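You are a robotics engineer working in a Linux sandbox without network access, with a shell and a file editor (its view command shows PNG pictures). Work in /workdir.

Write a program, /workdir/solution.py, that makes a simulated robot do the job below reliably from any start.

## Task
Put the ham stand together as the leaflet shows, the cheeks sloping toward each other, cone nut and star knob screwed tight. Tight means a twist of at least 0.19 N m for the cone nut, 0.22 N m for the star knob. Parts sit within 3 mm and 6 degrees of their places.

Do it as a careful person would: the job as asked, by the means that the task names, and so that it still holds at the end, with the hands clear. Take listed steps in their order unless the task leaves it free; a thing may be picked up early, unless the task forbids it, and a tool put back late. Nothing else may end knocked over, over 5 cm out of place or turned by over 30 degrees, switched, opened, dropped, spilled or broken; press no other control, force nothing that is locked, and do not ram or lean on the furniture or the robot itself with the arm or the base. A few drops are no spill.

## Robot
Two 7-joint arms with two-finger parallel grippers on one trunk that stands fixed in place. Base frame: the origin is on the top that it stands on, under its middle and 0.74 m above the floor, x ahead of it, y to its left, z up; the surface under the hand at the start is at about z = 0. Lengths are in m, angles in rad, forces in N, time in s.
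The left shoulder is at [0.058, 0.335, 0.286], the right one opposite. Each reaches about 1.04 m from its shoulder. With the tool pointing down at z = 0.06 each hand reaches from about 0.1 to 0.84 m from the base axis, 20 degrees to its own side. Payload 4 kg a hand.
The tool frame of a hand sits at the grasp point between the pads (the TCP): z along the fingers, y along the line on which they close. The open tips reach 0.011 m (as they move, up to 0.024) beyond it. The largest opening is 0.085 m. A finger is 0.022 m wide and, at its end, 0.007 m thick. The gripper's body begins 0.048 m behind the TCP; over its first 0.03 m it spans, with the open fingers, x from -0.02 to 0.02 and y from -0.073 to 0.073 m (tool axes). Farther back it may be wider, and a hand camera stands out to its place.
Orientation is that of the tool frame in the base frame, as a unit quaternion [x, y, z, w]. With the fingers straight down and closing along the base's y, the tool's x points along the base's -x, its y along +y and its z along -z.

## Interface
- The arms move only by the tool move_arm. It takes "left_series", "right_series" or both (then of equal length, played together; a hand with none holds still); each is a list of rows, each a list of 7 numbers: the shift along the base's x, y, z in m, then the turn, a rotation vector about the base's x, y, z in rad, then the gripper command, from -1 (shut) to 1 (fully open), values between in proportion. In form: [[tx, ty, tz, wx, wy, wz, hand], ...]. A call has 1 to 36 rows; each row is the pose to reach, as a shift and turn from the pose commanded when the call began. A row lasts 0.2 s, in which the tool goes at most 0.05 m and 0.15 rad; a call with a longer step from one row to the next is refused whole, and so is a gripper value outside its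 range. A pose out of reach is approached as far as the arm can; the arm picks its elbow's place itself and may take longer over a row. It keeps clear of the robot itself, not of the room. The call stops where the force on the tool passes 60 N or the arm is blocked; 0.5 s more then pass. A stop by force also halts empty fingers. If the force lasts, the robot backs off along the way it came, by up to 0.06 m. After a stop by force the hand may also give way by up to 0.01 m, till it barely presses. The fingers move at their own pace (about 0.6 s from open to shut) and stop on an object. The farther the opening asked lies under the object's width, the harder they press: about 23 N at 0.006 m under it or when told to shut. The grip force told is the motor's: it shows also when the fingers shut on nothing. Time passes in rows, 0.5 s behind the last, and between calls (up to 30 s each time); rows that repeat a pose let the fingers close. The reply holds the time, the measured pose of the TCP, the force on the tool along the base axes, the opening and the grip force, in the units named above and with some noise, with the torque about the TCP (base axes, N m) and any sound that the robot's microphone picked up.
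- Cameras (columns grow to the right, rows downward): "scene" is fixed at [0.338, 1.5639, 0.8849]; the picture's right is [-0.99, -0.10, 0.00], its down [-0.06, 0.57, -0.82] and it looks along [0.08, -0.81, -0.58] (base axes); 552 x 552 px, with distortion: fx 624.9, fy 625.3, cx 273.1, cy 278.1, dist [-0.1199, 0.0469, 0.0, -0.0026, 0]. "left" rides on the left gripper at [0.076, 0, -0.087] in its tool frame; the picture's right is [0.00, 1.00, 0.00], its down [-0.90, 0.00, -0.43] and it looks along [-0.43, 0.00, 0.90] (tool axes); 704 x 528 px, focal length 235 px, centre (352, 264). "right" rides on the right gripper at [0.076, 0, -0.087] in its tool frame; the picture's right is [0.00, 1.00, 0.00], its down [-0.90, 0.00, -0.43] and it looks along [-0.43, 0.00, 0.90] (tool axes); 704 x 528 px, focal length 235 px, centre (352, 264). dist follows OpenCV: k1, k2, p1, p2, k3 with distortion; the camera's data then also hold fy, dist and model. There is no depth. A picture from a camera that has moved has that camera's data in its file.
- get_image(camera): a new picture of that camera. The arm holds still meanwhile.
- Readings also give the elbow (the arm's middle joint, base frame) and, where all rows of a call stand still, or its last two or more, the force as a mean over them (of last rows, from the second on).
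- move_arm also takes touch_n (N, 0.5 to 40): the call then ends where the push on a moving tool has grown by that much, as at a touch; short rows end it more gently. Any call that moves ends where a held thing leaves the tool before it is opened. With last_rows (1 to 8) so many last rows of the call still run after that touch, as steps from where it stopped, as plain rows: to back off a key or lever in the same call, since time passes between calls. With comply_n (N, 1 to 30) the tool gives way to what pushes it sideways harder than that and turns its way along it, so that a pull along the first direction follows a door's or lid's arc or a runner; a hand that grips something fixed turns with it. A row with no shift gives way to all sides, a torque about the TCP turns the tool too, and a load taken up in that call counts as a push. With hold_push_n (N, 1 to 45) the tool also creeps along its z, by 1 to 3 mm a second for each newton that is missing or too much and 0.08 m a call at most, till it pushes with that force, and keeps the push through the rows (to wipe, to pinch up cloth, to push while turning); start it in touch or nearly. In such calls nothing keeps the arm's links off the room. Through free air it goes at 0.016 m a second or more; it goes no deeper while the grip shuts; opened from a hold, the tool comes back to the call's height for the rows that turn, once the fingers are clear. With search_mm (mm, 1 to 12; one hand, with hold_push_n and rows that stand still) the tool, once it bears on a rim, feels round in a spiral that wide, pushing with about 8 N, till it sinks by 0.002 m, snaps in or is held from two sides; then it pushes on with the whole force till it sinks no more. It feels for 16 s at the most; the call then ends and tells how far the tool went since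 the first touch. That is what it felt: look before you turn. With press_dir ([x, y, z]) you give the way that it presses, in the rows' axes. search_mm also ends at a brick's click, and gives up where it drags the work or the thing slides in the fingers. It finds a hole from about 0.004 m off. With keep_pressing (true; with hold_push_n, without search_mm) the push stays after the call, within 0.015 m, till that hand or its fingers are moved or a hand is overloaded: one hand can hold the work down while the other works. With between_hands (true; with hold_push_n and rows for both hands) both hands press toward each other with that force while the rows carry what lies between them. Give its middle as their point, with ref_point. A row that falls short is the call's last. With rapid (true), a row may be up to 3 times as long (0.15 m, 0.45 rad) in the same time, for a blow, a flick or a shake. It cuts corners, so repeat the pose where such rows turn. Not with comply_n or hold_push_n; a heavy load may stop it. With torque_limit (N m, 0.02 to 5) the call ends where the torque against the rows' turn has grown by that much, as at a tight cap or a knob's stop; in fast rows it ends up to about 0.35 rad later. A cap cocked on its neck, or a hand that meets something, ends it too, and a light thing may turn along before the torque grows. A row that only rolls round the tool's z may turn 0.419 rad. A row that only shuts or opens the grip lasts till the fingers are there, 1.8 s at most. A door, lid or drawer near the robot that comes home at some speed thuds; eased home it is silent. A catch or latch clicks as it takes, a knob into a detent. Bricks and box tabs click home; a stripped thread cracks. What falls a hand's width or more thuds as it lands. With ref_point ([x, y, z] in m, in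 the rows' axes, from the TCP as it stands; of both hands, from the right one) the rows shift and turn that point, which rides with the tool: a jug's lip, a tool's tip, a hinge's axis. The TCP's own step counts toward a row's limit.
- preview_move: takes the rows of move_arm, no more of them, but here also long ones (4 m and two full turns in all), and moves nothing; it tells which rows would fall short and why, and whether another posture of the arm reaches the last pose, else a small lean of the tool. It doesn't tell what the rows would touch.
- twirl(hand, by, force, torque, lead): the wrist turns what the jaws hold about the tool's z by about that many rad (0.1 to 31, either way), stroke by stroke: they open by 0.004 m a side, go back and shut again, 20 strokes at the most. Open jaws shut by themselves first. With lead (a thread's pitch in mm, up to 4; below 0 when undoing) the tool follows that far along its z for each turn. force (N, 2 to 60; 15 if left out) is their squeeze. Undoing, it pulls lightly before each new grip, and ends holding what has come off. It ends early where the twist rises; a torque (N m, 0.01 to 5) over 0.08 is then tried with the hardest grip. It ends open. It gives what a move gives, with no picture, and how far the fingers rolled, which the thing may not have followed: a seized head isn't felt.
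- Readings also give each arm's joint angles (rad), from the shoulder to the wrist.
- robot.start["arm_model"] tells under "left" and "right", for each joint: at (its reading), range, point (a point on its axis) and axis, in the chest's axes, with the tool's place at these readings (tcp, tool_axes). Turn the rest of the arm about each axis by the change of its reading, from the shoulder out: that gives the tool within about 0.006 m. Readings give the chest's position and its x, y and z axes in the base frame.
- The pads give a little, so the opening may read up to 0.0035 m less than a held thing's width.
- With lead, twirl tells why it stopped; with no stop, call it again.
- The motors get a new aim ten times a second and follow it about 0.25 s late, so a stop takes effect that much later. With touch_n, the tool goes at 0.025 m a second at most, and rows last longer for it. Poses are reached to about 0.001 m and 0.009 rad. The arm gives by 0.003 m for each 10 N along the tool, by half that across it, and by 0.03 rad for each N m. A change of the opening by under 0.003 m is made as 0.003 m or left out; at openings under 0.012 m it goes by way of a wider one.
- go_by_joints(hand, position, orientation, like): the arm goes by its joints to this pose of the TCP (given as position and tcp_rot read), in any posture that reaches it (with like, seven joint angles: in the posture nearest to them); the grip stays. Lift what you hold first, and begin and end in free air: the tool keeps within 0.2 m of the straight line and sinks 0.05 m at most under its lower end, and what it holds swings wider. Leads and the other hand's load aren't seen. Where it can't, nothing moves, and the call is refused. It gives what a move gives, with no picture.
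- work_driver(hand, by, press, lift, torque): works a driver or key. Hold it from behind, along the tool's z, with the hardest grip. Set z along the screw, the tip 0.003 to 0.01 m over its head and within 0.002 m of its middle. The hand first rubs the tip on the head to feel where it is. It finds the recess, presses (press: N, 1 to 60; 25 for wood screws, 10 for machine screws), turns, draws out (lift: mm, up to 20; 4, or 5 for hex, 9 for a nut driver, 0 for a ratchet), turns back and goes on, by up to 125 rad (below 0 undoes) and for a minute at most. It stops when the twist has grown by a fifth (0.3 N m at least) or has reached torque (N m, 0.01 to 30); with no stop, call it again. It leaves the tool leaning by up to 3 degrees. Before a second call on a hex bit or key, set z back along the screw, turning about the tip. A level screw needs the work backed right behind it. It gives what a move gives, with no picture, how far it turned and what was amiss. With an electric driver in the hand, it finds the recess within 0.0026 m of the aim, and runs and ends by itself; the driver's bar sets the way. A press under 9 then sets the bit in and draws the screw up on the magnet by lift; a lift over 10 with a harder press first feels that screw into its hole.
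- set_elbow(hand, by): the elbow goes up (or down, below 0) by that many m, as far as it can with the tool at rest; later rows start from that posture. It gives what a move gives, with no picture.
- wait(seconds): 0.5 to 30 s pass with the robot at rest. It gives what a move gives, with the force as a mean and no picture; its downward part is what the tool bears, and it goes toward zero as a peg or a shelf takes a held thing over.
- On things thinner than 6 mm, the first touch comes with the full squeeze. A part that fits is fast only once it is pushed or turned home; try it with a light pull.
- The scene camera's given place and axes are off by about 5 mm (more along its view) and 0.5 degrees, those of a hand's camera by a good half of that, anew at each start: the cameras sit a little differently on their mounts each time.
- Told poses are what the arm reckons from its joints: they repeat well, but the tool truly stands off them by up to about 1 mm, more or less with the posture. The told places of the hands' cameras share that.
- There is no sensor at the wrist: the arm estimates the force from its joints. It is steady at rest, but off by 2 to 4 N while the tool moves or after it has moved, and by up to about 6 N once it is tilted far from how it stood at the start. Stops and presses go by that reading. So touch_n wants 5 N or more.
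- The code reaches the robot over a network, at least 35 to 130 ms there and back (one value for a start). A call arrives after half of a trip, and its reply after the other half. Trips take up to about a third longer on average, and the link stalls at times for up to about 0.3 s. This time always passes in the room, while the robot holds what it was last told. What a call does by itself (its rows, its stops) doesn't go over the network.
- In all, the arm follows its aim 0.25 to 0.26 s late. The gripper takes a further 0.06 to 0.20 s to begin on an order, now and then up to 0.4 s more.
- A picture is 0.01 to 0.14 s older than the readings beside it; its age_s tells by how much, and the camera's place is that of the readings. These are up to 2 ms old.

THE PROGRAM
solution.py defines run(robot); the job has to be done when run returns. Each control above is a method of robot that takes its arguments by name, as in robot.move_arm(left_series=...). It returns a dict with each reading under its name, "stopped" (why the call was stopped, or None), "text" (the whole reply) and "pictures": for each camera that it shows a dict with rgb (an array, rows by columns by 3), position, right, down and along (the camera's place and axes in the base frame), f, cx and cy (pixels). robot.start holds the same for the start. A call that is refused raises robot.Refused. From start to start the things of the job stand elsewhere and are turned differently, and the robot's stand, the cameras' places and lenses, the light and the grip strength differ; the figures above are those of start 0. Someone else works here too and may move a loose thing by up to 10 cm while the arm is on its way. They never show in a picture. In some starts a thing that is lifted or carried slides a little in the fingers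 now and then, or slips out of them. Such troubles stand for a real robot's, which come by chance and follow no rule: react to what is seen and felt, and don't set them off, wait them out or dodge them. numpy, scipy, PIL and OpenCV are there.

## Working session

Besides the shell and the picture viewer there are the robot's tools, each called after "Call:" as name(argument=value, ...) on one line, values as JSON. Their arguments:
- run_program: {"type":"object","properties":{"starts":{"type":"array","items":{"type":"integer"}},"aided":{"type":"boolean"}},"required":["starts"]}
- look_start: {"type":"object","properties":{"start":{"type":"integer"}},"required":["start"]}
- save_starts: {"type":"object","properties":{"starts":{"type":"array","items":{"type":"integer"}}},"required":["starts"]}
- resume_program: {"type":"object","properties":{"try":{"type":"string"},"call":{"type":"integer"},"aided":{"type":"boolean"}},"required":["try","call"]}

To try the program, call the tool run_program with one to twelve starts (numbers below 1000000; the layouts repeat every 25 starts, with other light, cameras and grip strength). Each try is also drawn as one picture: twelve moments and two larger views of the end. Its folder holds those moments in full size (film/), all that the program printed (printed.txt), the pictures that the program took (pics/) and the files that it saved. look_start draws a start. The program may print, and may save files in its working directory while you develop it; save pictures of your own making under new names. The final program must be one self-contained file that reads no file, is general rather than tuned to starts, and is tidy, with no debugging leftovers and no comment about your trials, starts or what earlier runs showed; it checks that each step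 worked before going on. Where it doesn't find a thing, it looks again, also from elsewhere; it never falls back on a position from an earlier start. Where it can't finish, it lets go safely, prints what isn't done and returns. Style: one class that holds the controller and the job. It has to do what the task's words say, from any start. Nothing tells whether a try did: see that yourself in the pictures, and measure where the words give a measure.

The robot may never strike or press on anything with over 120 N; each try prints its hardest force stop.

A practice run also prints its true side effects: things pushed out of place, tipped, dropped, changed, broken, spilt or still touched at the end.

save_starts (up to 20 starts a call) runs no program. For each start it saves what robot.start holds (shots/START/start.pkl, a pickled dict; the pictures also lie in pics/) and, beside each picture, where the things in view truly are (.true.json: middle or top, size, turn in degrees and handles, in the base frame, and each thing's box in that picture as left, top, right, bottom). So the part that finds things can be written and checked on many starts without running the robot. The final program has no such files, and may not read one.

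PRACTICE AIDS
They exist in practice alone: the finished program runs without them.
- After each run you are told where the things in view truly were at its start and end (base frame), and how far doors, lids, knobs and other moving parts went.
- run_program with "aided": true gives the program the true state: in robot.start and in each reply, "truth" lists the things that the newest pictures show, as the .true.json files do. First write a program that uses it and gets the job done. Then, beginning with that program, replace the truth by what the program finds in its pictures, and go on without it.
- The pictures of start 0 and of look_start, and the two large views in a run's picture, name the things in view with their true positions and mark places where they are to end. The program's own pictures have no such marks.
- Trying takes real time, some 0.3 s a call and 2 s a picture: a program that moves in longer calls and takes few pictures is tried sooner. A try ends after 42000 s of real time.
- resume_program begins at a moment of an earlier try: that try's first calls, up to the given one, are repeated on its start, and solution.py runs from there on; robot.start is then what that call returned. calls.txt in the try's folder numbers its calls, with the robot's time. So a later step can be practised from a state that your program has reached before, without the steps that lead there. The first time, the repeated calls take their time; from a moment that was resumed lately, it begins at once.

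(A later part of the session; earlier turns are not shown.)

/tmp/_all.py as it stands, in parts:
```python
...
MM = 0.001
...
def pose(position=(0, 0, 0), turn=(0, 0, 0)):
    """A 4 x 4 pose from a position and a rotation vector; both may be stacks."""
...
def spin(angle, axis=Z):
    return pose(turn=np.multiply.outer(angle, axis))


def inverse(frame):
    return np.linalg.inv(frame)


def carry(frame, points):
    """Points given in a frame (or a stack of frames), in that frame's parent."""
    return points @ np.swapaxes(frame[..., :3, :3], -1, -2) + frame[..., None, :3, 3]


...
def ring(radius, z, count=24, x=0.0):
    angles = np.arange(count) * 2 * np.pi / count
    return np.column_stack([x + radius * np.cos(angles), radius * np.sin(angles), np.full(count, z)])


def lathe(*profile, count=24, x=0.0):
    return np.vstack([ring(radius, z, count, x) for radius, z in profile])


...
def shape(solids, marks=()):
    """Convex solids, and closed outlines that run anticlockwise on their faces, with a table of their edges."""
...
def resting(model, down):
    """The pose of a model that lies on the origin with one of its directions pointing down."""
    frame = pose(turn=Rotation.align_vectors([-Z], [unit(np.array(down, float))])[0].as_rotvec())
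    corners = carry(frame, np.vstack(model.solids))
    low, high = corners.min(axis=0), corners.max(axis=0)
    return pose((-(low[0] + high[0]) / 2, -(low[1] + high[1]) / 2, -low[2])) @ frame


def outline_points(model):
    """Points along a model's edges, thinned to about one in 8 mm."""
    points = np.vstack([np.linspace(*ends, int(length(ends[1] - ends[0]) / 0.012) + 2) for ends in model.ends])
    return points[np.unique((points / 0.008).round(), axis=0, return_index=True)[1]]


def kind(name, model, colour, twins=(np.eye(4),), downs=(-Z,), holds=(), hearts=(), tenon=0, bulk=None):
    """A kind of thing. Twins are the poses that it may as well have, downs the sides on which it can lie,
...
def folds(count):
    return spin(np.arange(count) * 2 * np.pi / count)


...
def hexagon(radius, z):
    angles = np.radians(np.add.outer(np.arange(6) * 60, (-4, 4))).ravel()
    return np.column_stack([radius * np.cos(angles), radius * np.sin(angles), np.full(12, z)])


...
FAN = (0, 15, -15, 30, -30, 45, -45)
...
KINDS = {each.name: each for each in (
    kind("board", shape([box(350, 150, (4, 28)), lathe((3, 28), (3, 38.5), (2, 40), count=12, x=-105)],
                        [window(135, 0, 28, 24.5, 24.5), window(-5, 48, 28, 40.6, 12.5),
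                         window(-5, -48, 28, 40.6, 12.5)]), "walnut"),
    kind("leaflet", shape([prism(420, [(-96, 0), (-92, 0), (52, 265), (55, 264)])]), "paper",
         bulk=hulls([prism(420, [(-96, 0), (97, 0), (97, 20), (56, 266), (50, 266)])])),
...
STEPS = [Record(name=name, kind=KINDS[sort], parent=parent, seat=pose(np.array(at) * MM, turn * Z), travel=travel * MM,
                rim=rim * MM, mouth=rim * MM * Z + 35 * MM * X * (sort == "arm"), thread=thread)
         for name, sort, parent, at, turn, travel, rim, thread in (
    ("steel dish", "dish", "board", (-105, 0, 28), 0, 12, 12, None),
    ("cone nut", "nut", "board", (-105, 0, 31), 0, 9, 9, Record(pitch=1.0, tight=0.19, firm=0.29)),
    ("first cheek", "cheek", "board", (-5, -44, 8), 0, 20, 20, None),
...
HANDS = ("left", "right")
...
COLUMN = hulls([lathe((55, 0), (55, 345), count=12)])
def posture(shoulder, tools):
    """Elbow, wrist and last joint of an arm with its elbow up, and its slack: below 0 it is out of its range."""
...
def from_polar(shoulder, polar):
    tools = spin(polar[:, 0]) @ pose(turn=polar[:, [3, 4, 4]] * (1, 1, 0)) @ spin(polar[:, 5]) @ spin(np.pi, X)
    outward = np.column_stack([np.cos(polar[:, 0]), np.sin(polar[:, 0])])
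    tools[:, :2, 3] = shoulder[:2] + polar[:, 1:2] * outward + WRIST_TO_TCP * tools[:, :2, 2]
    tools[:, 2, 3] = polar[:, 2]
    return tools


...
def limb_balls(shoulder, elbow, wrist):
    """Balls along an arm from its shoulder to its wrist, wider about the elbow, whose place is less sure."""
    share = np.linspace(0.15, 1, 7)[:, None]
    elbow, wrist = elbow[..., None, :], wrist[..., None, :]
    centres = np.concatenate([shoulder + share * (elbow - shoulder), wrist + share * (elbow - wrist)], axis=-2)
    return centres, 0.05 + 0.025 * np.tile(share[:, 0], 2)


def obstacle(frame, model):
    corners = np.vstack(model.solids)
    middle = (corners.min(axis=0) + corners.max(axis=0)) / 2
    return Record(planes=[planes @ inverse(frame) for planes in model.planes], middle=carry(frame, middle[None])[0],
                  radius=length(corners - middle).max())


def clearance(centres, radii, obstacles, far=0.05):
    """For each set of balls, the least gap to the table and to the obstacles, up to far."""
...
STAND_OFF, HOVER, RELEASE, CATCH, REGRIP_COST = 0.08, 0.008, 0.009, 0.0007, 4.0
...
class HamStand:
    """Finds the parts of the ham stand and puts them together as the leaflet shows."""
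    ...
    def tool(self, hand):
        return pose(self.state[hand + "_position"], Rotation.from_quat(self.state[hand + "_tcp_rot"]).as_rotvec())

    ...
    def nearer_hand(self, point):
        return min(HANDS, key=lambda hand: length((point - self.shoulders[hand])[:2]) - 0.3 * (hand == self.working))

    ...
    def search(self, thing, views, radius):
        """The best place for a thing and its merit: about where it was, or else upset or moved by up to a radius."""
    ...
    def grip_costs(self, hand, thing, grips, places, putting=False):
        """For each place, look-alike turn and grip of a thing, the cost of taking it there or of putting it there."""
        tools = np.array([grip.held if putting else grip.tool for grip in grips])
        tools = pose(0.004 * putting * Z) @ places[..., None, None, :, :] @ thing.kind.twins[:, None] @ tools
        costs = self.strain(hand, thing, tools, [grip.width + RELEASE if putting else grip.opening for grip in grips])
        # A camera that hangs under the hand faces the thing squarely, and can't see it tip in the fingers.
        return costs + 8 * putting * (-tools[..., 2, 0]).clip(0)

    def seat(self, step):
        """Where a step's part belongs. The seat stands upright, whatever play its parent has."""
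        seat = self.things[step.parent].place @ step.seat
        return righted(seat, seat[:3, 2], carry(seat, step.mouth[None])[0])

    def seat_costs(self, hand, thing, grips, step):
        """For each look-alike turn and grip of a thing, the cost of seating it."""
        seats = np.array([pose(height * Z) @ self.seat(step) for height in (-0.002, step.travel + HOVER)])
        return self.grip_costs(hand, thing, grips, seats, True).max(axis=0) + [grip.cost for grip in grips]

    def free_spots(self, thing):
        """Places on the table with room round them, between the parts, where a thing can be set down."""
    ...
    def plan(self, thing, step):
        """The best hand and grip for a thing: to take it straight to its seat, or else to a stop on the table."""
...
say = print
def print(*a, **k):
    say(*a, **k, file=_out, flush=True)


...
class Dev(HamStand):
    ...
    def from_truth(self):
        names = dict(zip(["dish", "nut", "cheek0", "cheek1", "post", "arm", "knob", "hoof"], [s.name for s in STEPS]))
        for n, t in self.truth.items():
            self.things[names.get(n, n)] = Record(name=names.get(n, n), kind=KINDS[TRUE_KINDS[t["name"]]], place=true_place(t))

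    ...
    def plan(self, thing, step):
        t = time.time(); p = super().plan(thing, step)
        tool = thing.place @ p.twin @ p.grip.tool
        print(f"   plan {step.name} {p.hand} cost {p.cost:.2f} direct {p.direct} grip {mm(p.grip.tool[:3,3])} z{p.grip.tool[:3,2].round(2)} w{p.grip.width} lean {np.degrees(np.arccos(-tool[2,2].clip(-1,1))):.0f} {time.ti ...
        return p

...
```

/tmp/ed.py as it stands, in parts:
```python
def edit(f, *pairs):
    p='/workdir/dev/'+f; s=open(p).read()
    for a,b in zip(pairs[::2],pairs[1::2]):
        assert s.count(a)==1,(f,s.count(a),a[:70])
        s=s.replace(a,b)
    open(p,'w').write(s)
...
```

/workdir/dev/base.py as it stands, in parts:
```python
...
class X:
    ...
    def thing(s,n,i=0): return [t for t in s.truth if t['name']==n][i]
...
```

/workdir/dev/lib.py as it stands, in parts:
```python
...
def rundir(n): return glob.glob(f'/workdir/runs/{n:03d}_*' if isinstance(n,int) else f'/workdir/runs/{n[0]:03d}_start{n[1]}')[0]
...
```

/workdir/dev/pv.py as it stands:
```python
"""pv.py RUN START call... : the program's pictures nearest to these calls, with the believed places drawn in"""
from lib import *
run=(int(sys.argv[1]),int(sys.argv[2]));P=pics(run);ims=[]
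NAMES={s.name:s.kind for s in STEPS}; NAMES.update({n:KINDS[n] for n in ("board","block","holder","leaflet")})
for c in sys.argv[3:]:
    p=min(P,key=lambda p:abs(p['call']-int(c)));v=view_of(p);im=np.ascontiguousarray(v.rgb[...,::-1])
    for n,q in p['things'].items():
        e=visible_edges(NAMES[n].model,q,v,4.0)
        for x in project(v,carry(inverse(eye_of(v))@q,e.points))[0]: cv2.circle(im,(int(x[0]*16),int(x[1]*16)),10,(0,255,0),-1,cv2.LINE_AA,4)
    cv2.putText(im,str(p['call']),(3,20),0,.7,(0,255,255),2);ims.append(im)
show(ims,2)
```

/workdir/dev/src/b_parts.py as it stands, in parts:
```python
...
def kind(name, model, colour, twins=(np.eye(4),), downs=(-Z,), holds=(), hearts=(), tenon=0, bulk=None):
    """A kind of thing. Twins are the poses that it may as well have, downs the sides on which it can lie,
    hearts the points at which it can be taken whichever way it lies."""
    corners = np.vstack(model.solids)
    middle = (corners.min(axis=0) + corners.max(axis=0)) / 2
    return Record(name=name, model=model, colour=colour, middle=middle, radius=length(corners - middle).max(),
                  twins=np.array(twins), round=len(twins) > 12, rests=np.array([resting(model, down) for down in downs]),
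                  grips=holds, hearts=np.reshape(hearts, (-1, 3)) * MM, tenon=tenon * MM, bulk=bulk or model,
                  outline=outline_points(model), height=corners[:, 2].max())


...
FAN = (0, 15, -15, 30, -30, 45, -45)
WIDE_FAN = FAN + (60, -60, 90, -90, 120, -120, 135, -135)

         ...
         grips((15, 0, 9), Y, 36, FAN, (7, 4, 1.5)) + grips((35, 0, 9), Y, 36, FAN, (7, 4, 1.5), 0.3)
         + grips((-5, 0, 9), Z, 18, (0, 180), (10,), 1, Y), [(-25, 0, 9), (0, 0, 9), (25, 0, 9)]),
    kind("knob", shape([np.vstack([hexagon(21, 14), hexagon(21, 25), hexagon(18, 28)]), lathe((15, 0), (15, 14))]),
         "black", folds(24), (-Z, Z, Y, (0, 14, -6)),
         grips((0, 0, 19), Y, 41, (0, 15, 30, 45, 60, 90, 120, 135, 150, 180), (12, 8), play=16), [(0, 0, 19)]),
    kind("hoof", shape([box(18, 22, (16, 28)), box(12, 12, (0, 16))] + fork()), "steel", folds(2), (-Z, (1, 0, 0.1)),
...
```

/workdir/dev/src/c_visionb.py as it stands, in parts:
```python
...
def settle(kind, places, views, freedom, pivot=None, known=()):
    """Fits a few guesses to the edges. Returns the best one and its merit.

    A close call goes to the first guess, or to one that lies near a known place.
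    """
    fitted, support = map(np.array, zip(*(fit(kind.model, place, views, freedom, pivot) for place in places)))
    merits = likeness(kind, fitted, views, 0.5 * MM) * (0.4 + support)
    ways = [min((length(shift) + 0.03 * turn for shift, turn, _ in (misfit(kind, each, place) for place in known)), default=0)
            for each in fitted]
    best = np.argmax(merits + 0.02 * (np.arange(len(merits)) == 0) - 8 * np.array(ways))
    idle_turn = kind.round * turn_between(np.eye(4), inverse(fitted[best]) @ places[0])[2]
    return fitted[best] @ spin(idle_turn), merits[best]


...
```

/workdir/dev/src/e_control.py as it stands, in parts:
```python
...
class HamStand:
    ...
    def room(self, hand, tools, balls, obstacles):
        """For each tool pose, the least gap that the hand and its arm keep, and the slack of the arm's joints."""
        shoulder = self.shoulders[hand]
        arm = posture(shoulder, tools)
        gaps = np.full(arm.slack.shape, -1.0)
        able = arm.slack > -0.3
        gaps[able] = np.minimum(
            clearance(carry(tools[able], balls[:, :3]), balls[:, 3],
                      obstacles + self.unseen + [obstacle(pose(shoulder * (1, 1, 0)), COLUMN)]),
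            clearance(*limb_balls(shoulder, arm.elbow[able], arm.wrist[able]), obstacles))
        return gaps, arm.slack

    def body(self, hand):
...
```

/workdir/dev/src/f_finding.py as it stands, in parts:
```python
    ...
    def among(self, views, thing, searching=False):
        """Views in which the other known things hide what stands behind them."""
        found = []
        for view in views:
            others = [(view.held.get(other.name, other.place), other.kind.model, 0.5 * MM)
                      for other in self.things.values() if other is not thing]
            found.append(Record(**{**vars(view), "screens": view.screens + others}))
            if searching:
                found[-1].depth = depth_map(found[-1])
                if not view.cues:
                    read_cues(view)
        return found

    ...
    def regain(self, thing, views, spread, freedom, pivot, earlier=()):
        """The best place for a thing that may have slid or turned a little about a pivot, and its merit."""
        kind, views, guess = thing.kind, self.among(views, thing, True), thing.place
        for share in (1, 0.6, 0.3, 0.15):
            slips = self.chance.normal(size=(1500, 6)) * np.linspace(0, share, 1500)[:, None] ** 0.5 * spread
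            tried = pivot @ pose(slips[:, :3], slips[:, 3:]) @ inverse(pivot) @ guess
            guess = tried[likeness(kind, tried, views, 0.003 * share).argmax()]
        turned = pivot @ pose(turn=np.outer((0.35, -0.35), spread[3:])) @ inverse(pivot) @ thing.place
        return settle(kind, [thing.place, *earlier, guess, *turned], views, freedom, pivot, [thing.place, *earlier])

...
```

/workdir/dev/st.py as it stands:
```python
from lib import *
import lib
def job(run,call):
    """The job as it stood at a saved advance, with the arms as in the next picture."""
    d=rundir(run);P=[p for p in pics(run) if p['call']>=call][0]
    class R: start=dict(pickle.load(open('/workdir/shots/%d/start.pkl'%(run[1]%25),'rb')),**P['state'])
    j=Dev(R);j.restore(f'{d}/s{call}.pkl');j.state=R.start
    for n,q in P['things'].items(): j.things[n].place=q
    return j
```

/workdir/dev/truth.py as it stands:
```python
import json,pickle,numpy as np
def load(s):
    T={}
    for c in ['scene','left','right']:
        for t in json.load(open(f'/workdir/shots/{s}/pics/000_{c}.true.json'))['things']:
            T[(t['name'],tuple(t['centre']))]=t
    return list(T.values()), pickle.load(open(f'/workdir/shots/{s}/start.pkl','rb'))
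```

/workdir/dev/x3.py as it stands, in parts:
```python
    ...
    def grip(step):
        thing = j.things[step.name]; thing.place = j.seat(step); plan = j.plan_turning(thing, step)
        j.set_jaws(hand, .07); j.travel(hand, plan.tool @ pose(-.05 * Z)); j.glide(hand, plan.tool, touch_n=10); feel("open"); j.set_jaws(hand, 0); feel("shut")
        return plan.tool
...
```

View /workdir/v/a.png

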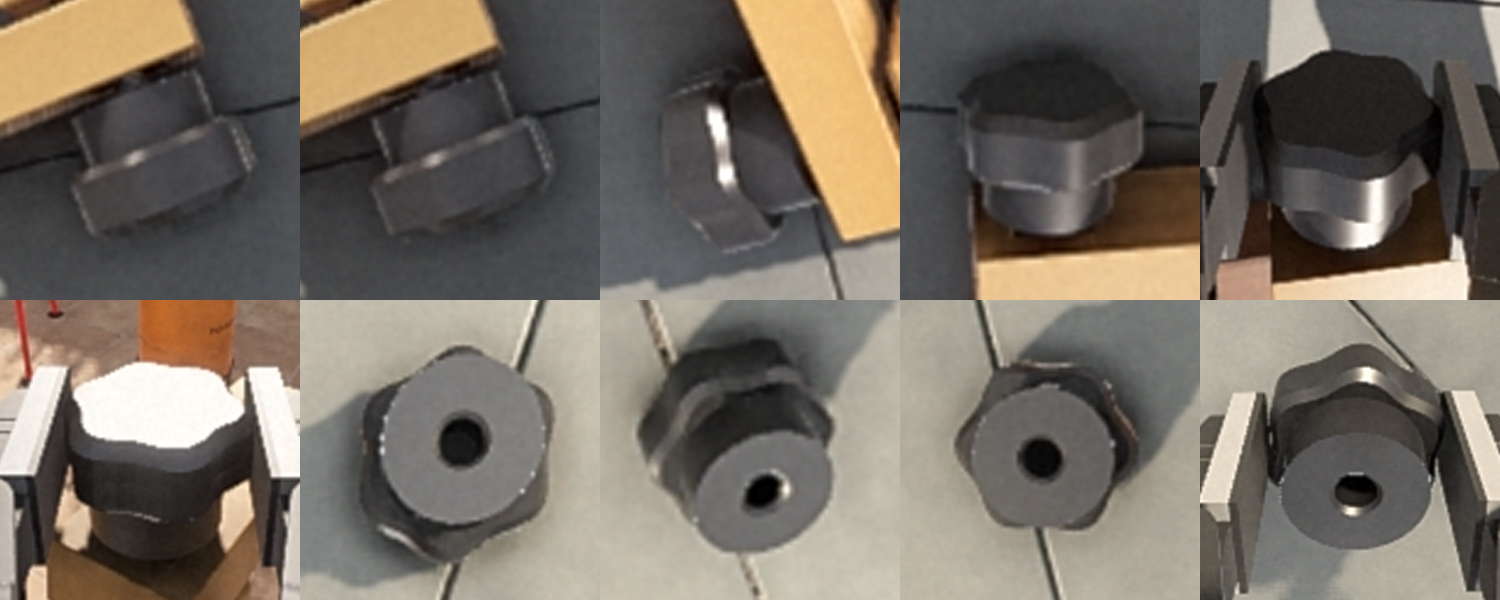

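```bash
cd /workdir/dev; cat ed.py; cp -r src src_ctx6; python3 - <<'E'
from ed import *
edit('b_parts','''twins=np.array(twins), round=len(twins) > 12, rests=np.array([resting(model, down) for down in downs]),
                  grips=holds, hearts=np.reshape(hearts, (-1, 3)) * MM, tenon=tenon * MM, bulk=bulk or model,
                  outline=outline_points(model), height=corners[:, 2].max())''',
'''twins=np.array(twins), round=len(twins) > 4, smooth=len(twins) > 6, height=corners[:, 2].max(),
                  rests=np.array([resting(model, down) for down in downs]), outline=outline_points(model),
                  grips=holds, hearts=np.reshape(hearts, (-1, 3)) * MM, tenon=tenon * MM, bulk=bulk or model)''',
'''    kind("knob", shape([np.vstack([hexagon(21, 14), hexagon(21, 25), hexagon(18, 28)]), lathe((15, 0), (15, 14))]),
         "black", folds(24), (-Z, Z, Y, (0, 14, -6)),
         grips((0, 0, 19), Y, 41, (0, 15, 30, 45, 60, 90, 120, 135, 150, 180), (12, 8), play=16), [(0, 0, 19)]),''',
'''    kind("knob", shape([lathe((15, 0), (15, 14)), np.vstack([hexagon(21, 14), hexagon(21, 25), hexagon(18, 28)])],
                       [ring(4.3, 0, 12)[::-1]]), "black", folds(6), (-Z, Z, Y, (0, 14, -4)),
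         grips((0, 0, 19), Y, 38, (0, 15, 30, 45, 180), (12, 8), play=19)
         + grips((0, 0, 19), X, 42, (0, 15, 30, 45, 60, 90, 120), (12, 8), 0.6, play=15)
         + grips((0, 0, 12), X, 42, (120, 135, 150), (10,), 0.6, play=15), [(0, 0, 19)]),''')
edit('c_visionb','idle_turn = kind.round *','idle_turn = kind.smooth *')
edit('f_finding','''            tried = pivot @ pose(slips[:, :3], slips[:, 3:]) @ inverse(pivot) @ guess
''','''            twists = kind.round * share * self.chance.uniform(-0.55, 0.55, 1500)
            tried = pivot @ pose(slips[:, :3], slips[:, 3:]) @ inverse(pivot) @ guess @ spin(twists)
''',
'''            others = [(view.held.get(other.name, other.place), other.kind.model, 0.5 * MM)
                      for other in self.things.values() if other is not thing]''',
'''            others = [(view.held.get(other.name, other.place), other.kind.model,
                       0.006 if thing and other.kind is thing.kind else 0.0005)
                      for other in self.things.values() if other is not thing]''',
'''        """Views in which the other known things hide what stands behind them."""''',
'''        """Views in which the other known things hide what stands behind them, and a look-alike hides itself too."""''')
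edit('e_control','''        gaps = np.full(arm.slack.shape, -1.0)
        able = arm.slack > -0.3
        gaps[able] = np.minimum(
            clearance(carry(tools[able], balls[:, :3]), balls[:, 3],
                      obstacles + self.unseen + [obstacle(pose(shoulder * (1, 1, 0)), COLUMN)]),
            clearance(*limb_balls(shoulder, arm.elbow[able], arm.wrist[able]), obstacles))
        return gaps, arm.slack
''','''        hand_gaps = clearance(carry(tools, balls[:, :3]), balls[:, 3],
                              obstacles + self.unseen + [obstacle(pose(shoulder * (1, 1, 0)), COLUMN)])
        return np.minimum(hand_gaps, clearance(*limb_balls(shoulder, arm.elbow, arm.wrist), obstacles)), arm.slack
''')
E
cat > chain.py <<'E'
"""chain.py RUN START [kinds]: can every part be brought to its seat from each of its rests, on free spots?"""
from st import *
import collections
run=(int(sys.argv[1]),int(sys.argv[2]));log=open(rundir(run)+'/log.txt').read()
for step in STEPS:
    if len(sys.argv)>3 and step.kind.name not in sys.argv[3]: continue
    call=int(re.search(f'===== {step.name} call (\\d+)',log)[1]);j=job(run,call);th=j.things[step.name];rng=np.random.default_rng(0);spots=j.free_spots(th)
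    for i,rest in enumerate(step.kind.rests):
        out=[];t=time.time()
        for k in range(3):
            th.place=pose(spots[k%len(spots)],rng.uniform(0,7)*Z)@rest;p=HamStand.plan(j,th,step)
            out.append(f"{p.cost:.1f}{'d' if p.direct else 'R' if p.grip.cost>REGRIP_COST*2 else 's'}")
        print(step.name,i,f"tilt {np.degrees(np.arccos(rest[2,2].clip(-1,1))):.0f}",*out,f"{(time.time()-t)/3:.1f}s")
E
python3 chain.py 25 133
```

```text
def edit(f, *pairs):
    p='/workdir/dev/'+f; s=open(p).read()
    for a,b in zip(pairs[::2],pairs[1::2]):
        assert s.count(a)==1,(f,s.count(a),a[:70])
        s=s.replace(a,b)
    open(p,'w').write(s)
def between(f,a,b,new):
    p='/workdir/dev/'+f; s=open(p).read()
    assert s.count(a)==1,(f,a); i=s.index(a); j=s.index(b,i+1) if b else len(s)
    open(p,'w').write(s[:i]+new+s[j:])
steel dish 0 tilt 0 2.8d 2.1d 2.1d 0.0s
cone nut 0 tilt 0 0.1d 0.1d 0.1d 0.1s
cone nut 1 tilt 90 7.4s 7.4s 5.9s 5.8s
cone nut 2 tilt 118 7.6s 7.6s 8.0s 5.5s
first cheek 0 tilt 0 0.0d 0.0d 0.0d 0.0s
first cheek 1 tilt 90 5.1s 7.9s 5.1s 1.5s
first cheek 2 tilt 118 17.7s 17.7s 17.7s 1.5s
first cheek 3 tilt 90 9.1s 9.1s 4.9s 1.4s
first cheek 4 tilt 90 9.1s 5.9s 9.1s 1.4s
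second cheek 0 tilt 0 0.0d 0.0d 0.0d 0.0s
second cheek 1 tilt 90 5.1s 9.9s 5.1s 1.5s
second cheek 2 tilt 118 16.6R 16.6R 16.6R 1.6s
second cheek 3 tilt 90 9.1s 5.3s 4.9s 1.5s
second cheek 4 tilt 90 9.1s 9.1s 9.1s 1.5s
post 0 tilt 0 0.0d 0.0d 0.0d 0.0s
post 1 tilt 90 1.9d 1.9d 1.8d 0.0s
arm 0 tilt 0 0.4d 0.4d 0.4d 0.0s
arm 1 tilt 90 1.9d 1.9d 1.9d 0.0s
star knob 0 tilt 0 0.0d 0.0d 0.0d 0.1s
star knob 1 tilt 180 16.3R 16.3R 16.3R 6.2s
star knob 2 tilt 90 1.3d 1.5d 2.6d 0.1s
star knob 3 tilt 67 0.7d 0.8d 1.0d 0.1s
hoof rest 0 tilt 0 0.5d 0.5d 0.5d 0.0s
hoof rest 1 tilt 96 7.4s 8.3s 9.7s 2.0sTraceback (most recent call last):
  File "<stdin>", line 2, in <module>
  File "/workdir/dev/ed.py", line 2, in edit
    p='/workdir/dev/'+f; s=open(p).read()
                           ~~~~^^^
FileNotFoundError: [Errno 2] No such file or directory: '/workdir/dev/b_parts'
```

```bash
cd /workdir/dev; sed -i "s#p='/workdir/dev/'+f;#p='/workdir/dev/'+(f if '.' in f else 'src/'+f+'.py');#" ed.py; python3 - <<'E'
from ed import *
edit('b_parts','''twins=np.array(twins), round=len(twins) > 12, rests=np.array([resting(model, down) for down in downs]),
                  grips=holds, hearts=np.reshape(hearts, (-1, 3)) * MM, tenon=tenon * MM, bulk=bulk or model,
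                  outline=outline_points(model), height=corners[:, 2].max())''',
'''twins=np.array(twins), round=len(twins) > 4, smooth=len(twins) > 6, height=corners[:, 2].max(),
                  rests=np.array([resting(model, down) for down in downs]), outline=outline_points(model),
                  grips=holds, hearts=np.reshape(hearts, (-1, 3)) * MM, tenon=tenon * MM, bulk=bulk or model)''',
'''    kind("knob", shape([np.vstack([hexagon(21, 14), hexagon(21, 25), hexagon(18, 28)]), lathe((15, 0), (15, 14))]),
         "black", folds(24), (-Z, Z, Y, (0, 14, -6)),
         grips((0, 0, 19), Y, 41, (0, 15, 30, 45, 60, 90, 120, 135, 150, 180), (12, 8), play=16), [(0, 0, 19)]),''',
'''    kind("knob", shape([lathe((15, 0), (15, 14)), np.vstack([hexagon(21, 14), hexagon(21, 25), hexagon(18, 28)])],
                       [ring(4.3, 0, 12)[::-1]]), "black", folds(6), (-Z, Z, Y, (0, 14, -4)),
         grips((0, 0, 19), Y, 38, (0, 15, 30, 45, 180), (12, 8), play=19)
         + grips((0, 0, 19), X, 42, (0, 15, 30, 45, 60, 90, 120), (12, 8), 0.6, play=15)
         + grips((0, 0, 12), X, 42, (120, 135, 150), (10,), 0.6, play=15), [(0, 0, 19)]),''')
edit('c_visionb','idle_turn = kind.round *','idle_turn = kind.smooth *')
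edit('f_finding','''            tried = pivot @ pose(slips[:, :3], slips[:, 3:]) @ inverse(pivot) @ guess
''','''            twists = kind.round * share * self.chance.uniform(-0.55, 0.55, 1500)
            tried = pivot @ pose(slips[:, :3], slips[:, 3:]) @ inverse(pivot) @ guess @ spin(twists)
''',
'''            others = [(view.held.get(other.name, other.place), other.kind.model, 0.5 * MM)
                      for other in self.things.values() if other is not thing]''',
'''            others = [(view.held.get(other.name, other.place), other.kind.model,
                       0.006 if thing and other.kind is thing.kind else 0.0005)
                      for other in self.things.values() if other is not thing]''',
'''        """Views in which the other known things hide what stands behind them."""''',
'''        """Views in which the other known things hide what stands behind them, and a look-alike hides itself too."""''')
edit('e_control','''        gaps = np.full(arm.slack.shape, -1.0)
        able = arm.slack > -0.3
        gaps[able] = np.minimum(
            clearance(carry(tools[able], balls[:, :3]), balls[:, 3],
                      obstacles + self.unseen + [obstacle(pose(shoulder * (1, 1, 0)), COLUMN)]),
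            clearance(*limb_balls(shoulder, arm.elbow[able], arm.wrist[able]), obstacles))
        return gaps, arm.slack
''','''        hand_gaps = clearance(carry(tools, balls[:, :3]), balls[:, 3],
                              obstacles + self.unseen + [obstacle(pose(shoulder * (1, 1, 0)), COLUMN)])
        return np.minimum(hand_gaps, clearance(*limb_balls(shoulder, arm.elbow, arm.wrist), obstacles)), arm.slack
''')
E
python3 chain.py 25 133 knob; python3 - <<'E'
from st import *
run=(25,133);log=open(rundir(run)+'/log.txt').read()
step=STEPS[3];call=int(re.search(f'===== {step.name} call (\\d+)',log)[1]);j=job(run,call);th=j.things[step.name];k=th.kind
spot=j.free_spots(th)[0];print(spot)
ang=lambda g:round(np.degrees(np.arctan2(g.tool[1,2],-g.tool[2,2])))
for i,rest in enumerate(k.rests):
    P=np.array([pose(spot)@t@rest for t in folds(12)])
    for putting in(False,True):
        c=np.min([j.grip_costs(h,th,k.grips,P,putting).min(axis=(0,1)) for h in HANDS],axis=0)
        print(i,rest[2,:3].round(2),putting,sorted({(int(g.width*1000),ang(g) if g.width>.04 else round(np.degrees(np.arctan2(g.tool[0,2],-g.tool[2,2])))) for g,x in zip(k.grips,c) if np.isfinite(x)}))
c=np.min([j.seat_costs(h,th,k.grips,step).min(axis=0) for h in HANDS],axis=0)
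print('seat',sorted({(int(g.width*1000),ang(g) if g.width>.04 else round(np.degrees(np.arctan2(g.tool[0,2],-g.tool[2,2])))) for g,x in zip(k.grips,c) if np.isfinite(x)}))
E
```

```text
star knob 0 tilt 0 0.0d 0.0d 0.0d 0.0s
star knob 1 tilt 180 7.9s 7.9s 8.4s 2.2s
star knob 2 tilt 90 1.9d 2.1d 3.2d 0.0s
star knob 3 tilt 74 1.6d 1.8d 1.8d 0.0s
[ 0.62 -0.46  0.  ]
0 [0. 0. 1.] False [(32, -45), (32, -30), (32, -15), (32, 0), (32, 15), (32, 30), (32, 45), (52, -60), (52, -45), (52, -30), (52, -15), (52, 0), (52, 15), (52, 30), (52, 45), (52, 60)]
0 [0. 0. 1.] True [(32, -45), (32, -30), (32, -15), (32, 0), (32, 15), (32, 30), (32, 45), (52, -60), (52, -45), (52, -30), (52, -15), (52, 0), (52, 15), (52, 30), (52, 45), (52, 60)]
1 [0. 1. 0.] False [(52, -135), (52, -120), (52, -90), (52, -60), (52, -45)]
1 [0. 1. 0.] True [(52, -135), (52, -120), (52, -90), (52, -60), (52, -45)]
2 [ 0.   -0.89 -0.46] False [(52, 90), (52, 120), (52, 135)]
2 [ 0.   -0.89 -0.46] True [(52, 90), (52, 120), (52, 135)]
3 [-1.  0.  0.] False [(32, 30), (32, 45), (32, 60), (32, 90)]
3 [-1.  0.  0.] True [(32, 30), (32, 45), (32, 60), (32, 90)]
4 [1. 0. 0.] False [(32, -90), (32, -60), (32, -45), (32, -30)]
4 [1. 0. 0.] True [(32, -90), (32, -60), (32, -45), (32, -30)]
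seat [(32, -15), (32, 0), (32, 15), (32, 30), (52, -45), (52, -30), (52, -15), (52, 0), (52, 15), (52, 30), (52, 45), (52, 60)]
```

```bash
cd /workdir/dev; python3 - <<'E'
from ed import *
edit('b_parts','WIDE_FAN = FAN + (60, -60, 90, -90, 120, -120, 135, -135)','WIDE_FAN = FAN + (60, -60, 72, -72, 90, -90, 120, -120, 135, -135)')
E
python3 chain.py 25 133 cheek,hoof;  python3 chain.py 25 136 | awk '{printf "%s | ", $0} END {print ""}'; python3 chain.py 24 124 | awk '{printf "%s | ", $0} END {print ""}'
```

```text
first cheek 0 tilt 0 0.0d 0.0d 0.0d 0.0s
first cheek 1 tilt 90 5.1s 7.0s 5.1s 1.6s
first cheek 2 tilt 118 12.1s 12.1s 12.1s 1.6s
first cheek 3 tilt 90 9.1s 9.1s 4.9s 1.6s
first cheek 4 tilt 90 9.1s 5.9s 9.1s 1.7s
second cheek 0 tilt 0 0.0d 0.0d 0.0d 0.0s
second cheek 1 tilt 90 5.1s 9.9s 5.1s 1.7s
second cheek 2 tilt 118 16.6R 16.6R 16.6R 1.8s
second cheek 3 tilt 90 9.1s 5.3s 4.9s 1.6s
second cheek 4 tilt 90 9.1s 9.1s 9.1s 1.5s
hoof rest 0 tilt 0 0.5d 0.5d 0.5d 0.0s
hoof rest 1 tilt 96 7.4s 8.3s 9.7s 2.2s
steel dish 0 tilt 0 2.2d 2.2d 2.2d 0.0s | cone nut 0 tilt 0 1.1d 1.1d 1.1d 0.0s | cone nut 1 tilt 90 6.6s 2.2d 6.6s 3.1s | cone nut 2 tilt 118 6.9s 6.9s 6.9s 4.2s | first cheek 0 tilt 0 1.6d 1.6d 0.2d 0.0s | first cheek 1 tilt 90 2.5d 2.9d 3.4d 0.0s | first cheek 2 tilt 118 11.2s 11.3s 11.2s 1.2s | first cheek 3 tilt 90 6.0s 4.8s 6.1s 1.1s | first cheek 4 tilt 90 4.6d 4.6d 2.8d 0.8s | second cheek 0 tilt 0 0.0d 0.0d 0.0d 0.0s | second cheek 1 tilt 90 5.1s 5.1s 5.6s 1.2s | second cheek 2 tilt 118 10.9s 11.1s 10.9s 1.3s | second cheek 3 tilt 90 3.5d 3.0d 3.6d 0.0s | second cheek 4 tilt 90 5.4s 5.4s 4.4s 1.3s | post 0 tilt 0 0.0d 0.0d 0.0d 0.0s | post 1 tilt 90 1.8d 1.5d 1.5d 0.0s | arm 0 tilt 0 0.9d 0.9d 0.9d 0.0s | arm 1 tilt 90 14.5R 14.5R 14.5R 1.0s | star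 knob 0 tilt 0 0.2d 0.2d 0.2d 0.0s | star knob 1 tilt 180 7.5s 7.5s 7.5s 1.8s | star knob 2 tilt 90 2.9d 6.2s 2.9d 0.6s | star knob 3 tilt 74 1.6d 1.6d 1.6d 0.0s | hoof rest 0 tilt 0 2.8d 2.8d 1.2d 0.0s | hoof rest 1 tilt 96 6.4d 6.4d 7.9s 1.9s | 
steel dish 0 tilt 0 2.1d 2.1d 2.3d 0.0s | cone nut 0 tilt 0 2.2d 0.1d 0.2d 0.1s | cone nut 1 tilt 90 3.4d 7.3s 3.2d 1.8s | cone nut 2 tilt 118 7.5s 7.5s 7.7s 5.5s | first cheek 0 tilt 0 2.0d 1.2d 0.3d 0.0s | first cheek 1 tilt 90 5.5s 5.5s 10.4s 1.4s | first cheek 2 tilt 118 14.1s 13.1s 13.5s 1.5s | first cheek 3 tilt 90 5.3s 7.1s 6.0s 1.4s | first cheek 4 tilt 90 11.2s 10.3s 6.1s 1.4s | second cheek 0 tilt 0 3.0d 0.4d 0.4d 0.0s | second cheek 1 tilt 90 5.8s 5.9s 10.8s 1.5s | second cheek 2 tilt 118 13.6s 12.7s 13.1s 1.5s | second cheek 3 tilt 90 5.0s 7.1s 6.0s 1.5s | second cheek 4 tilt 90 10.6s 9.7s 6.1s 1.5s | post 0 tilt 0 1.2d 2.0d 1.5d 0.0s | post 1 tilt 90 2.9d 7.2s 6.4s 1.8s | arm 0 tilt 0 7.4s 3.7d 6.6s 0.6s | arm 1 tilt 90 8.1s 2.0d 6.4s 0.5s | star knob 0 tilt 0 1.3d 2.2d 1.4d 0.0s | star knob 1 tilt 180 9.4s 9.9s 9.4s 2.6s | star knob 2 tilt 90 8.4s 7.4s 7.5s 2.6s | star knob 3 tilt 74 2.8d 3.2d 3.8d 0.0s | hoof rest 0 tilt 0 6.5d 4.7d 4.0d 1.5s | hoof rest 1 tilt 96 11.4s 16.9s 15.5s 2.3s | 
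```

```bash
cd /workdir/dev; python3 - <<'E'
from ed import *
edit('b_parts','grips((-5, 0, 9), Z, 18, (0, 180), (10,), 1, Y)','grips((-5, 0, 9), Z, 18, FAN, (10,), 1, Y) + grips((-5, 0, 9), Z, 18, FAN, (10,), 1, -Y)')
E
python3 chain.py 25 136 arm; python3 - <<'E'
from st import *
run=(25,133);log=open(rundir(run)+'/log.txt').read()
step=STEPS[3];call=int(re.search(f'===== {step.name} call (\\d+)',log)[1]);j=job(run,call);th=j.things[step.name];k=th.kind
print(j.free_spots(th))
for pt in ((0,-4,45),(0,-9,62),(0,-4,55),(0,2,35)):
  G=grips(pt,X,52,range(55,100,5),(15,7));A=np.repeat(range(55,100,5),4)
  for i in (0,2):
    P=np.array([pose(s)@t@k.rests[i] for t in folds(12) for s in j.free_spots(th)])
    for putting in(False,True):
        c=np.min([j.grip_costs(h,th,G,P,putting).min(axis=(0,1)) for h in HANDS],axis=0)
        print(pt,i,putting,{int(a):round(float(c[A==a].min()),1) for a in A[np.isfinite(c)]})
E
```

```text
arm 0 tilt 0 0.9d 0.9d 0.9d 0.0s
arm 1 tilt 90 6.0s 1.7d 6.0s 0.6s
[[ 0.62 -0.46  0.  ]
 [ 0.53 -0.49  0.  ]
 [ 0.47 -0.13  0.  ]
 [ 0.38 -0.13  0.  ]
 [ 0.65 -0.37  0.  ]
 [ 0.29 -0.1   0.  ]]
(0, -4, 45) 0 False {55: 0.0, 60: 0.0, 65: 0.5}
(0, -4, 45) 0 True {55: 0.0, 60: 0.0, 65: 0.4, 70: 1.1}
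(0, -4, 45) 2 False {60: 2.0, 65: 0.8, 70: 0.7, 75: 0.7, 80: 0.6, 85: 0.5, 90: 0.4, 95: 0.3}
(0, -4, 45) 2 True {60: 1.3, 65: 0.4, 70: 0.4, 75: 0.3, 80: 0.3, 85: 0.2, 90: 0.1, 95: 0.0}
(0, -9, 62) 0 False {55: 0.0, 60: 0.0, 65: 0.0, 70: 0.2, 75: 0.7, 85: 2.6}
(0, -9, 62) 0 True {55: 0.0, 60: 0.0, 65: 0.0, 70: 0.1, 75: 0.5, 80: 1.6, 85: 2.2}
(0, -9, 62) 2 False {80: 1.1, 85: 1.0, 90: 0.9, 95: 0.8}
(0, -9, 62) 2 True {60: 3.0, 65: 1.0, 70: 0.9, 75: 0.8, 80: 0.8, 85: 0.7, 90: 0.6, 95: 0.5}
(0, -4, 55) 0 False {55: 0.0, 60: 0.0, 65: 0.0, 70: 0.5}
(0, -4, 55) 0 True {55: 0.0, 60: 0.0, 65: 0.0, 70: 0.4, 75: 1.1, 85: 3.2}
(0, -4, 55) 2 False {90: 1.1, 95: 1.0}
(0, -4, 55) 2 True {65: 1.1, 70: 1.1, 75: 1.0, 80: 1.0, 85: 0.9, 90: 0.8, 95: 0.7}
(0, 2, 35) 0 False {55: 0.0, 60: 0.3, 65: 2.2, 70: 2.2}
(0, 2, 35) 0 True {55: 0.0, 60: 0.1, 65: 1.1, 70: 2.2}
(0, 2, 35) 2 False {60: 1.0, 65: 0.9, 70: 0.8, 75: 0.8, 80: 0.7, 85: 0.6, 90: 0.5, 95: 0.4}
(0, 2, 35) 2 True {55: 1.1, 60: 1.0, 65: 0.5, 70: 0.5, 75: 0.4, 80: 0.4, 85: 0.3, 90: 0.2, 95: 0.1}
```

```bash
cd /workdir/dev; python3 - <<'E'
from ed import *
edit('b_parts','60, -60, 72, -72,','60, -60, 66, -66,')
E
cat plantest.py | head -30; cat > chain.py <<'E'
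"""chain.py LAYOUT...: can every part be brought to its seat from each of its rests, on free spots?"""
from lib import *
from truth import load
for n in map(int,sys.argv[1:]):
    T,s=load(n)
    class R: start=dict(s,truth=T)
    j=Dev(R);j.from_truth();j.unseen=[];rng=np.random.default_rng(0);out=[]
    for k,name in (('knob','star knob'),('hoof','hoof rest')): j.things.setdefault(name,Record(name=name,kind=KINDS[k],place=pose((.3,.05+.1*(k=='hoof'),0))))
    j.working=j.nearer_hand(j.things['board'].place[:3,3]);o=HANDS[j.working=='left']
    t=from_polar(j.shoulders[o],np.array([[1.3 if o=='left' else -1.3,.42,.42,0,0,0]]))[0]
    j.state.update({o+'_position':t[:3,3],o+'_tcp_rot':Rotation.from_matrix(t[:3,:3]).as_quat(),o+'_elbow':posture(j.shoulders[o],t).elbow})
    for step in STEPS:
        th=j.things[step.name];spots=j.free_spots(th)
        for i,rest in enumerate(step.kind.rests):
            th.place=pose(spots[rng.integers(3)],rng.uniform(0,7)*Z)@rest;p=HamStand.plan(j,th,step)
            if p.cost>12 or p.grip.cost>8: out.append(f"{step.name}/{i}:{p.cost:.0f}{'R'*(p.grip.cost>8)}")
        th.place=j.seat(step);j.built[step.name]=th
    say(n,*out,flush=True)
E
(OMP_NUM_THREADS=1 python3 chain.py $(seq 0 2 24) > /tmp/ch0.txt 2>&1 &) ; sleep 3; (OMP_NUM_THREADS=1 python3 chain.py $(seq 1 2 23) > /tmp/ch1.txt 2>&1 &); sleep 60; cat /tmp/ch0.txt /tmp/ch1.txt; grep -n "TROUBLE" -B12 /tmp/mock11/log.txt | sed -n 1,60p | cut -c1-170 | tail -32
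```

```text
import sys;sys.path.insert(0,'/workdir/dev')
from lib import *
import lib
from truth import load
class Fake:
    def __init__(s,st): s.start=st;s.st=dict(st);s.n=0
    def move_arm(s,**a):
        for h in HANDS:
            if h+'_series' in a:
                R=np.array(a[h+'_series']);r=R[-1];s.n+=len(R)
                D=np.vstack([np.zeros(7),R]);assert len(R)<=36 and length(np.diff(D[:,:3],axis=0)).max()<.05
                T=pose(s.st[h+'_position'],(Rotation.from_rotvec(r[3:6])*Rotation.from_quat(s.st[h+'_tcp_rot'])).as_rotvec());T[:3,3]+=r[:3]
                s.st.update({h+'_position':T[:3,3],h+'_tcp_rot':Rotation.from_matrix(T[:3,:3]).as_quat(),h+'_gripper_width':(r[6]+1)*.0425,
                  h+'_elbow':posture(np.array([.06,.33 if h=='left' else -.33,.286]),T).elbow})
        return dict(s.st,text='',stopped=None)
    def set_elbow(s,**a): return dict(s.st,text='',stopped=None)
    def get_image(s,camera): return dict(text='',stopped=None,pictures=s.start['pictures'])
def put(j,hand,T):
    j.state=dict(j.state);j.state[hand+'_position']=T[:3,3];j.state[hand+'_tcp_rot']=Rotation.from_matrix(T[:3,:3]).as_quat();j.state[hand+'_elbow']=posture(j.shoulders[hand],T).elbow
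def park(j,h): put(j,h,from_polar(j.shoulders[h],np.array([[1.3 if h=='left' else -1.3,.35,.42,0,0,0]]))[0])
def setup(s):
    T,st=load(s);st=dict(st,truth=T);j=Dev(Fake(st));j.from_truth();j.unseen=[]
    for h in HANDS: park(j,h)
    j.working="left" if j.things["board"].place[1,3]>0 else "right";j.calibrated={j.working}
    return j
if __name__=='__main__':
  for s in map(int,sys.argv[1:]) if len(sys.argv)>1 else range(25):
    j=setup(s);out=[];t0=time.time()
    for step in STEPS:
        if step.name not in j.things or step.parent not in j.things: out.append(step.kind.name+':?');continue
Traceback (most recent call last):
  File "/workdir/dev/chain.py", line 16, in <module>
    if p.cost>12 or p.grip.cost>8: out.append(f"{step.name}/{i}:{p.cost:.0f}{'R'*(p.grip.cost>8)}")
                                                                             ~~~^^~~~~~~~~~~~~~~
TypeError: can't multiply sequence by non-int of type 'numpy.bool'
1 first cheek/2:13 second cheek/2:18 hoof rest/1:12
Traceback (most recent call last):
  File "/workdir/dev/chain.py", line 16, in <module>
    if p.cost>12 or p.grip.cost>8: out.append(f"{step.name}/{i}:{p.cost:.0f}{'R'*(p.grip.cost>8)}")
                                                                             ~~~^^~~~~~~~~~~~~~~
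TypeError: can't multiply sequence by non-int of type 'numpy.bool'
55-   locate steel dish 83
56-    regain steel dish merit 0.67 moved [-0.1 -0.2 -0.2] 0.1deg err [3.4 2.0 7.1] tilt 171/0 dyaw 0 <<<BAD #33 0.7s
57-    seek steel dish v2 r0.12 merit 0.57 err [0.3 -0.9 -1.2] tilt 1/0 dyaw 0 #34 0.6s
58-    regain steel dish merit 0.68 moved [-0.2 -0.3 -0.2] 0.9deg err [3.3 2.0 7.1] tilt 171/0 dyaw 0 <<<BAD #35 0.3s
59-    seek steel dish v2 r0.12 tumbled merit 0.59 err [0.3 -0.8 -1.0] tilt 2/0 dyaw 0 #36 0.6s
60-    track steel dish 0.56/13 moved [-0.1 0.0 -0.0] [-0.  -0.2 -0.1] err [3.4 2.0 7.1] tilt 171/0 dyaw 0 <<<BAD #37
61-   inspect steel dish False False [-4.8 -251.7 -20.9] 171.0deg
62-   plan steel dish left cost inf direct False grip [50.7 0.0 29.4] z[-0.42  0.   -0.91] w0.0035 lean 153 0.1s
63-   plan steel dish left cost inf direct False grip [50.7 0.0 29.4] z[-0.42  0.   -0.91] w0.0035 lean 153 0.1s
64-   plan steel dish left cost inf direct False grip [50.7 0.0 29.4] z[-0.42  0.   -0.91] w0.0035 lean 153 0.1s
65-   plan steel dish left cost inf direct False grip [50.7 0.0 29.4] z[-0.42  0.   -0.91] w0.0035 lean 153 0.1s
66-steel dish: no hand can get at the steel dish; trying again
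67:!! TROUBLE 90 RuntimeError: no hand can get at the steel dish
--
69-   locate steel dish 96
70-    regain steel dish merit 0.66 moved [-0.0 0.2 0.0] 0.2deg err [3.4 2.2 7.1] tilt 171/0 dyaw 0 <<<BAD #38 0.6s
71-    seek steel dish v2 r0.12 merit 0.59 err [0.2 -0.9 -1.2] tilt 1/0 dyaw 0 #39 0.5s
72-    regain steel dish merit 0.66 moved [-0.1 0.2 -0.0] 0.7deg err [3.3 2.3 7.0] tilt 171/0 dyaw 0 <<<BAD #40 0.3s
73-    seek steel dish v2 r0.12 tumbled merit 0.55 err [0.9 -0.3 -1.8] tilt 3/0 dyaw 0 #41 0.6s
74-    track steel dish 0.56/13 moved [-0.0 0.1 -0.0] [-0.1 -0.1  0.4] err [3.3 2.2 7.1] tilt 171/0 dyaw 0 <<<BAD #42
75-   inspect steel dish False False [-4.9 -251.5 -20.9] 171.0deg
76-   plan steel dish left cost inf direct False grip [50.7 0.0 29.4] z[-0.42  0.   -0.91] w0.0035 lean 153 0.1s
77-   plan steel dish left cost inf direct False grip [50.7 0.0 29.4] z[-0.42  0.   -0.91] w0.0035 lean 153 0.1s
78-   plan steel dish left cost inf direct False grip [50.7 0.0 29.4] z[-0.42  0.   -0.91] w0.0035 lean 153 0.1s
79-   plan steel dish left cost inf direct False grip [50.7 0.0 29.4] z[-0.42  0.   -0.91] w0.0035 lean 153 0.1s
80-steel dish: no hand can get at the steel dish; trying again
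81:!! TROUBLE 103 RuntimeError: no hand can get at the steel dish
--
83-   locate steel dish 109
84-    regain steel dish merit 0.67 moved [-0.0 -0.1 -0.1] 0.1deg err [3.3 2.2 7.0] tilt 171/0 dyaw 0 <<<BAD #43 0.7s
85-    seek steel dish v2 r0.12 merit 0.58 err [0.3 -0.9 -1.2] tilt 1/0 dyaw 0 #44 0.5s
86-    regain steel dish merit 0.68 moved [-0.1 -0.1 -0.1] 0.4deg err [3.2 2.1 7.0] tilt 171/0 dyaw 0 <<<BAD #45 0.3s
```

```bash
cd /workdir/dev; sed -i "s/'R'\*(p.grip.cost>8)/'R'*bool(p.grip.cost>8)/; s/p.cost>12 or/p.cost>15 or/" chain.py; (OMP_NUM_THREADS=1 python3 chain.py $(seq 0 2 24) > /tmp/ch0.txt 2>&1 &) ; sleep 3; (OMP_NUM_THREADS=1 python3 chain.py $(seq 1 2 23) > /tmp/ch1.txt 2>&1 &)
sleep 420; cat /tmp/ch0.txt /tmp/ch1.txt
```

```text
0 first cheek/2:18 second cheek/2:18 hoof rest/1:16R
2 first cheek/2:24 second cheek/2:18 arm/1:15R
4 first cheek/2:18 second cheek/2:18
6 first cheek/2:19 second cheek/2:21 arm/1:15R
8 second cheek/2:17R
10 first cheek/2:19 second cheek/2:19
12 second cheek/2:18 arm/1:15R
14 second cheek/2:18
16 first cheek/2:18 second cheek/2:18
18 first cheek/2:24 second cheek/2:19 arm/1:15R
20
22 first cheek/2:18 second cheek/2:18
24 first cheek/2:20 second cheek/2:21 hoof rest/1:18
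1 second cheek/2:18
3 first cheek/2:18 second cheek/2:18 arm/1:15R
5 first cheek/2:18
7 second cheek/2:19
9 first cheek/2:16 second cheek/2:19
11 first cheek/2:18
13 first cheek/2:16 second cheek/2:20
15 second cheek/2:18 arm/1:15R
17 first cheek/2:17
19 first cheek/2:16 second cheek/2:18
21 second cheek/2:18
23 first cheek/2:19 second cheek/2:18 arm/1:15R
```

```bash
cd /workdir/dev; pgrep -fa chain.py; diff -rq src src_ctx6; python3 - <<'E'
from st import *
run=(25,133);log=open(rundir(run)+'/log.txt').read()
step=STEPS[3];call=int(re.search(f'===== {step.name} call (\\d+)',log)[1]);j=job(run,call);th=j.things[step.name];k=th.kind
P=[np.array([pose(s)@t@k.rests[i] for t in folds(12) for s in j.free_spots(th)[:3]]) for i in (0,2)]
for pt in ((0,-4,45),(0,-4,40),(0,0,40),(0,-4,50),(0,-8,50)):
  for depth in (15,11,7,3,0):
    A=np.arange(54,80,3);G=grips(pt,X,52,A,(depth,))
    c=[np.min([j.grip_costs(h,th,G,p,putting).min(axis=(0,1)) for h in HANDS],axis=0).reshape(-1,2) for p,putting in zip(P,(True,False))]
    t=(c[0]+c[1]).min(axis=1);print(pt,depth,{int(a):round(float(x),1) for a,x in zip(A,t) if np.isfinite(x)})
E
```

```text
Files src/b_parts.py and src_ctx6/b_parts.py differ
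Files src/c_visionb.py and src_ctx6/c_visionb.py differ
Files src/e_control.py and src_ctx6/e_control.py differ
Files src/f_finding.py and src_ctx6/f_finding.py differ
(0, -4, 45) 15 {}
(0, -4, 45) 11 {}
(0, -4, 45) 7 {}
(0, -4, 45) 3 {72: 2.5}
(0, -4, 45) 0 {60: 9.9, 63: 8.9, 69: 2.4, 72: 2.5}
(0, -4, 40) 15 {57: 9.6}
(0, -4, 40) 11 {57: 9.6}
(0, -4, 40) 7 {}
(0, -4, 40) 3 {69: 2.5}
(0, -4, 40) 0 {60: 9.5, 69: 2.6}
(0, 0, 40) 15 {}
(0, 0, 40) 11 {}
(0, 0, 40) 7 {}
(0, 0, 40) 3 {}
(0, 0, 40) 0 {}
(0, -4, 50) 15 {}
(0, -4, 50) 11 {}
(0, -4, 50) 7 {72: 2.0}
(0, -4, 50) 3 {72: 2.0}
(0, -4, 50) 0 {60: 10.3, 63: 9.2, 72: 2.0, 75: 2.3}
(0, -8, 50) 15 {}
(0, -8, 50) 11 {72: 2.2}
(0, -8, 50) 7 {72: 2.1}
(0, -8, 50) 3 {60: 9.8, 63: 8.7, 72: 2.1}
(0, -8, 50) 0 {60: 9.3, 63: 8.8, 72: 2.1, 75: 2.3}
```

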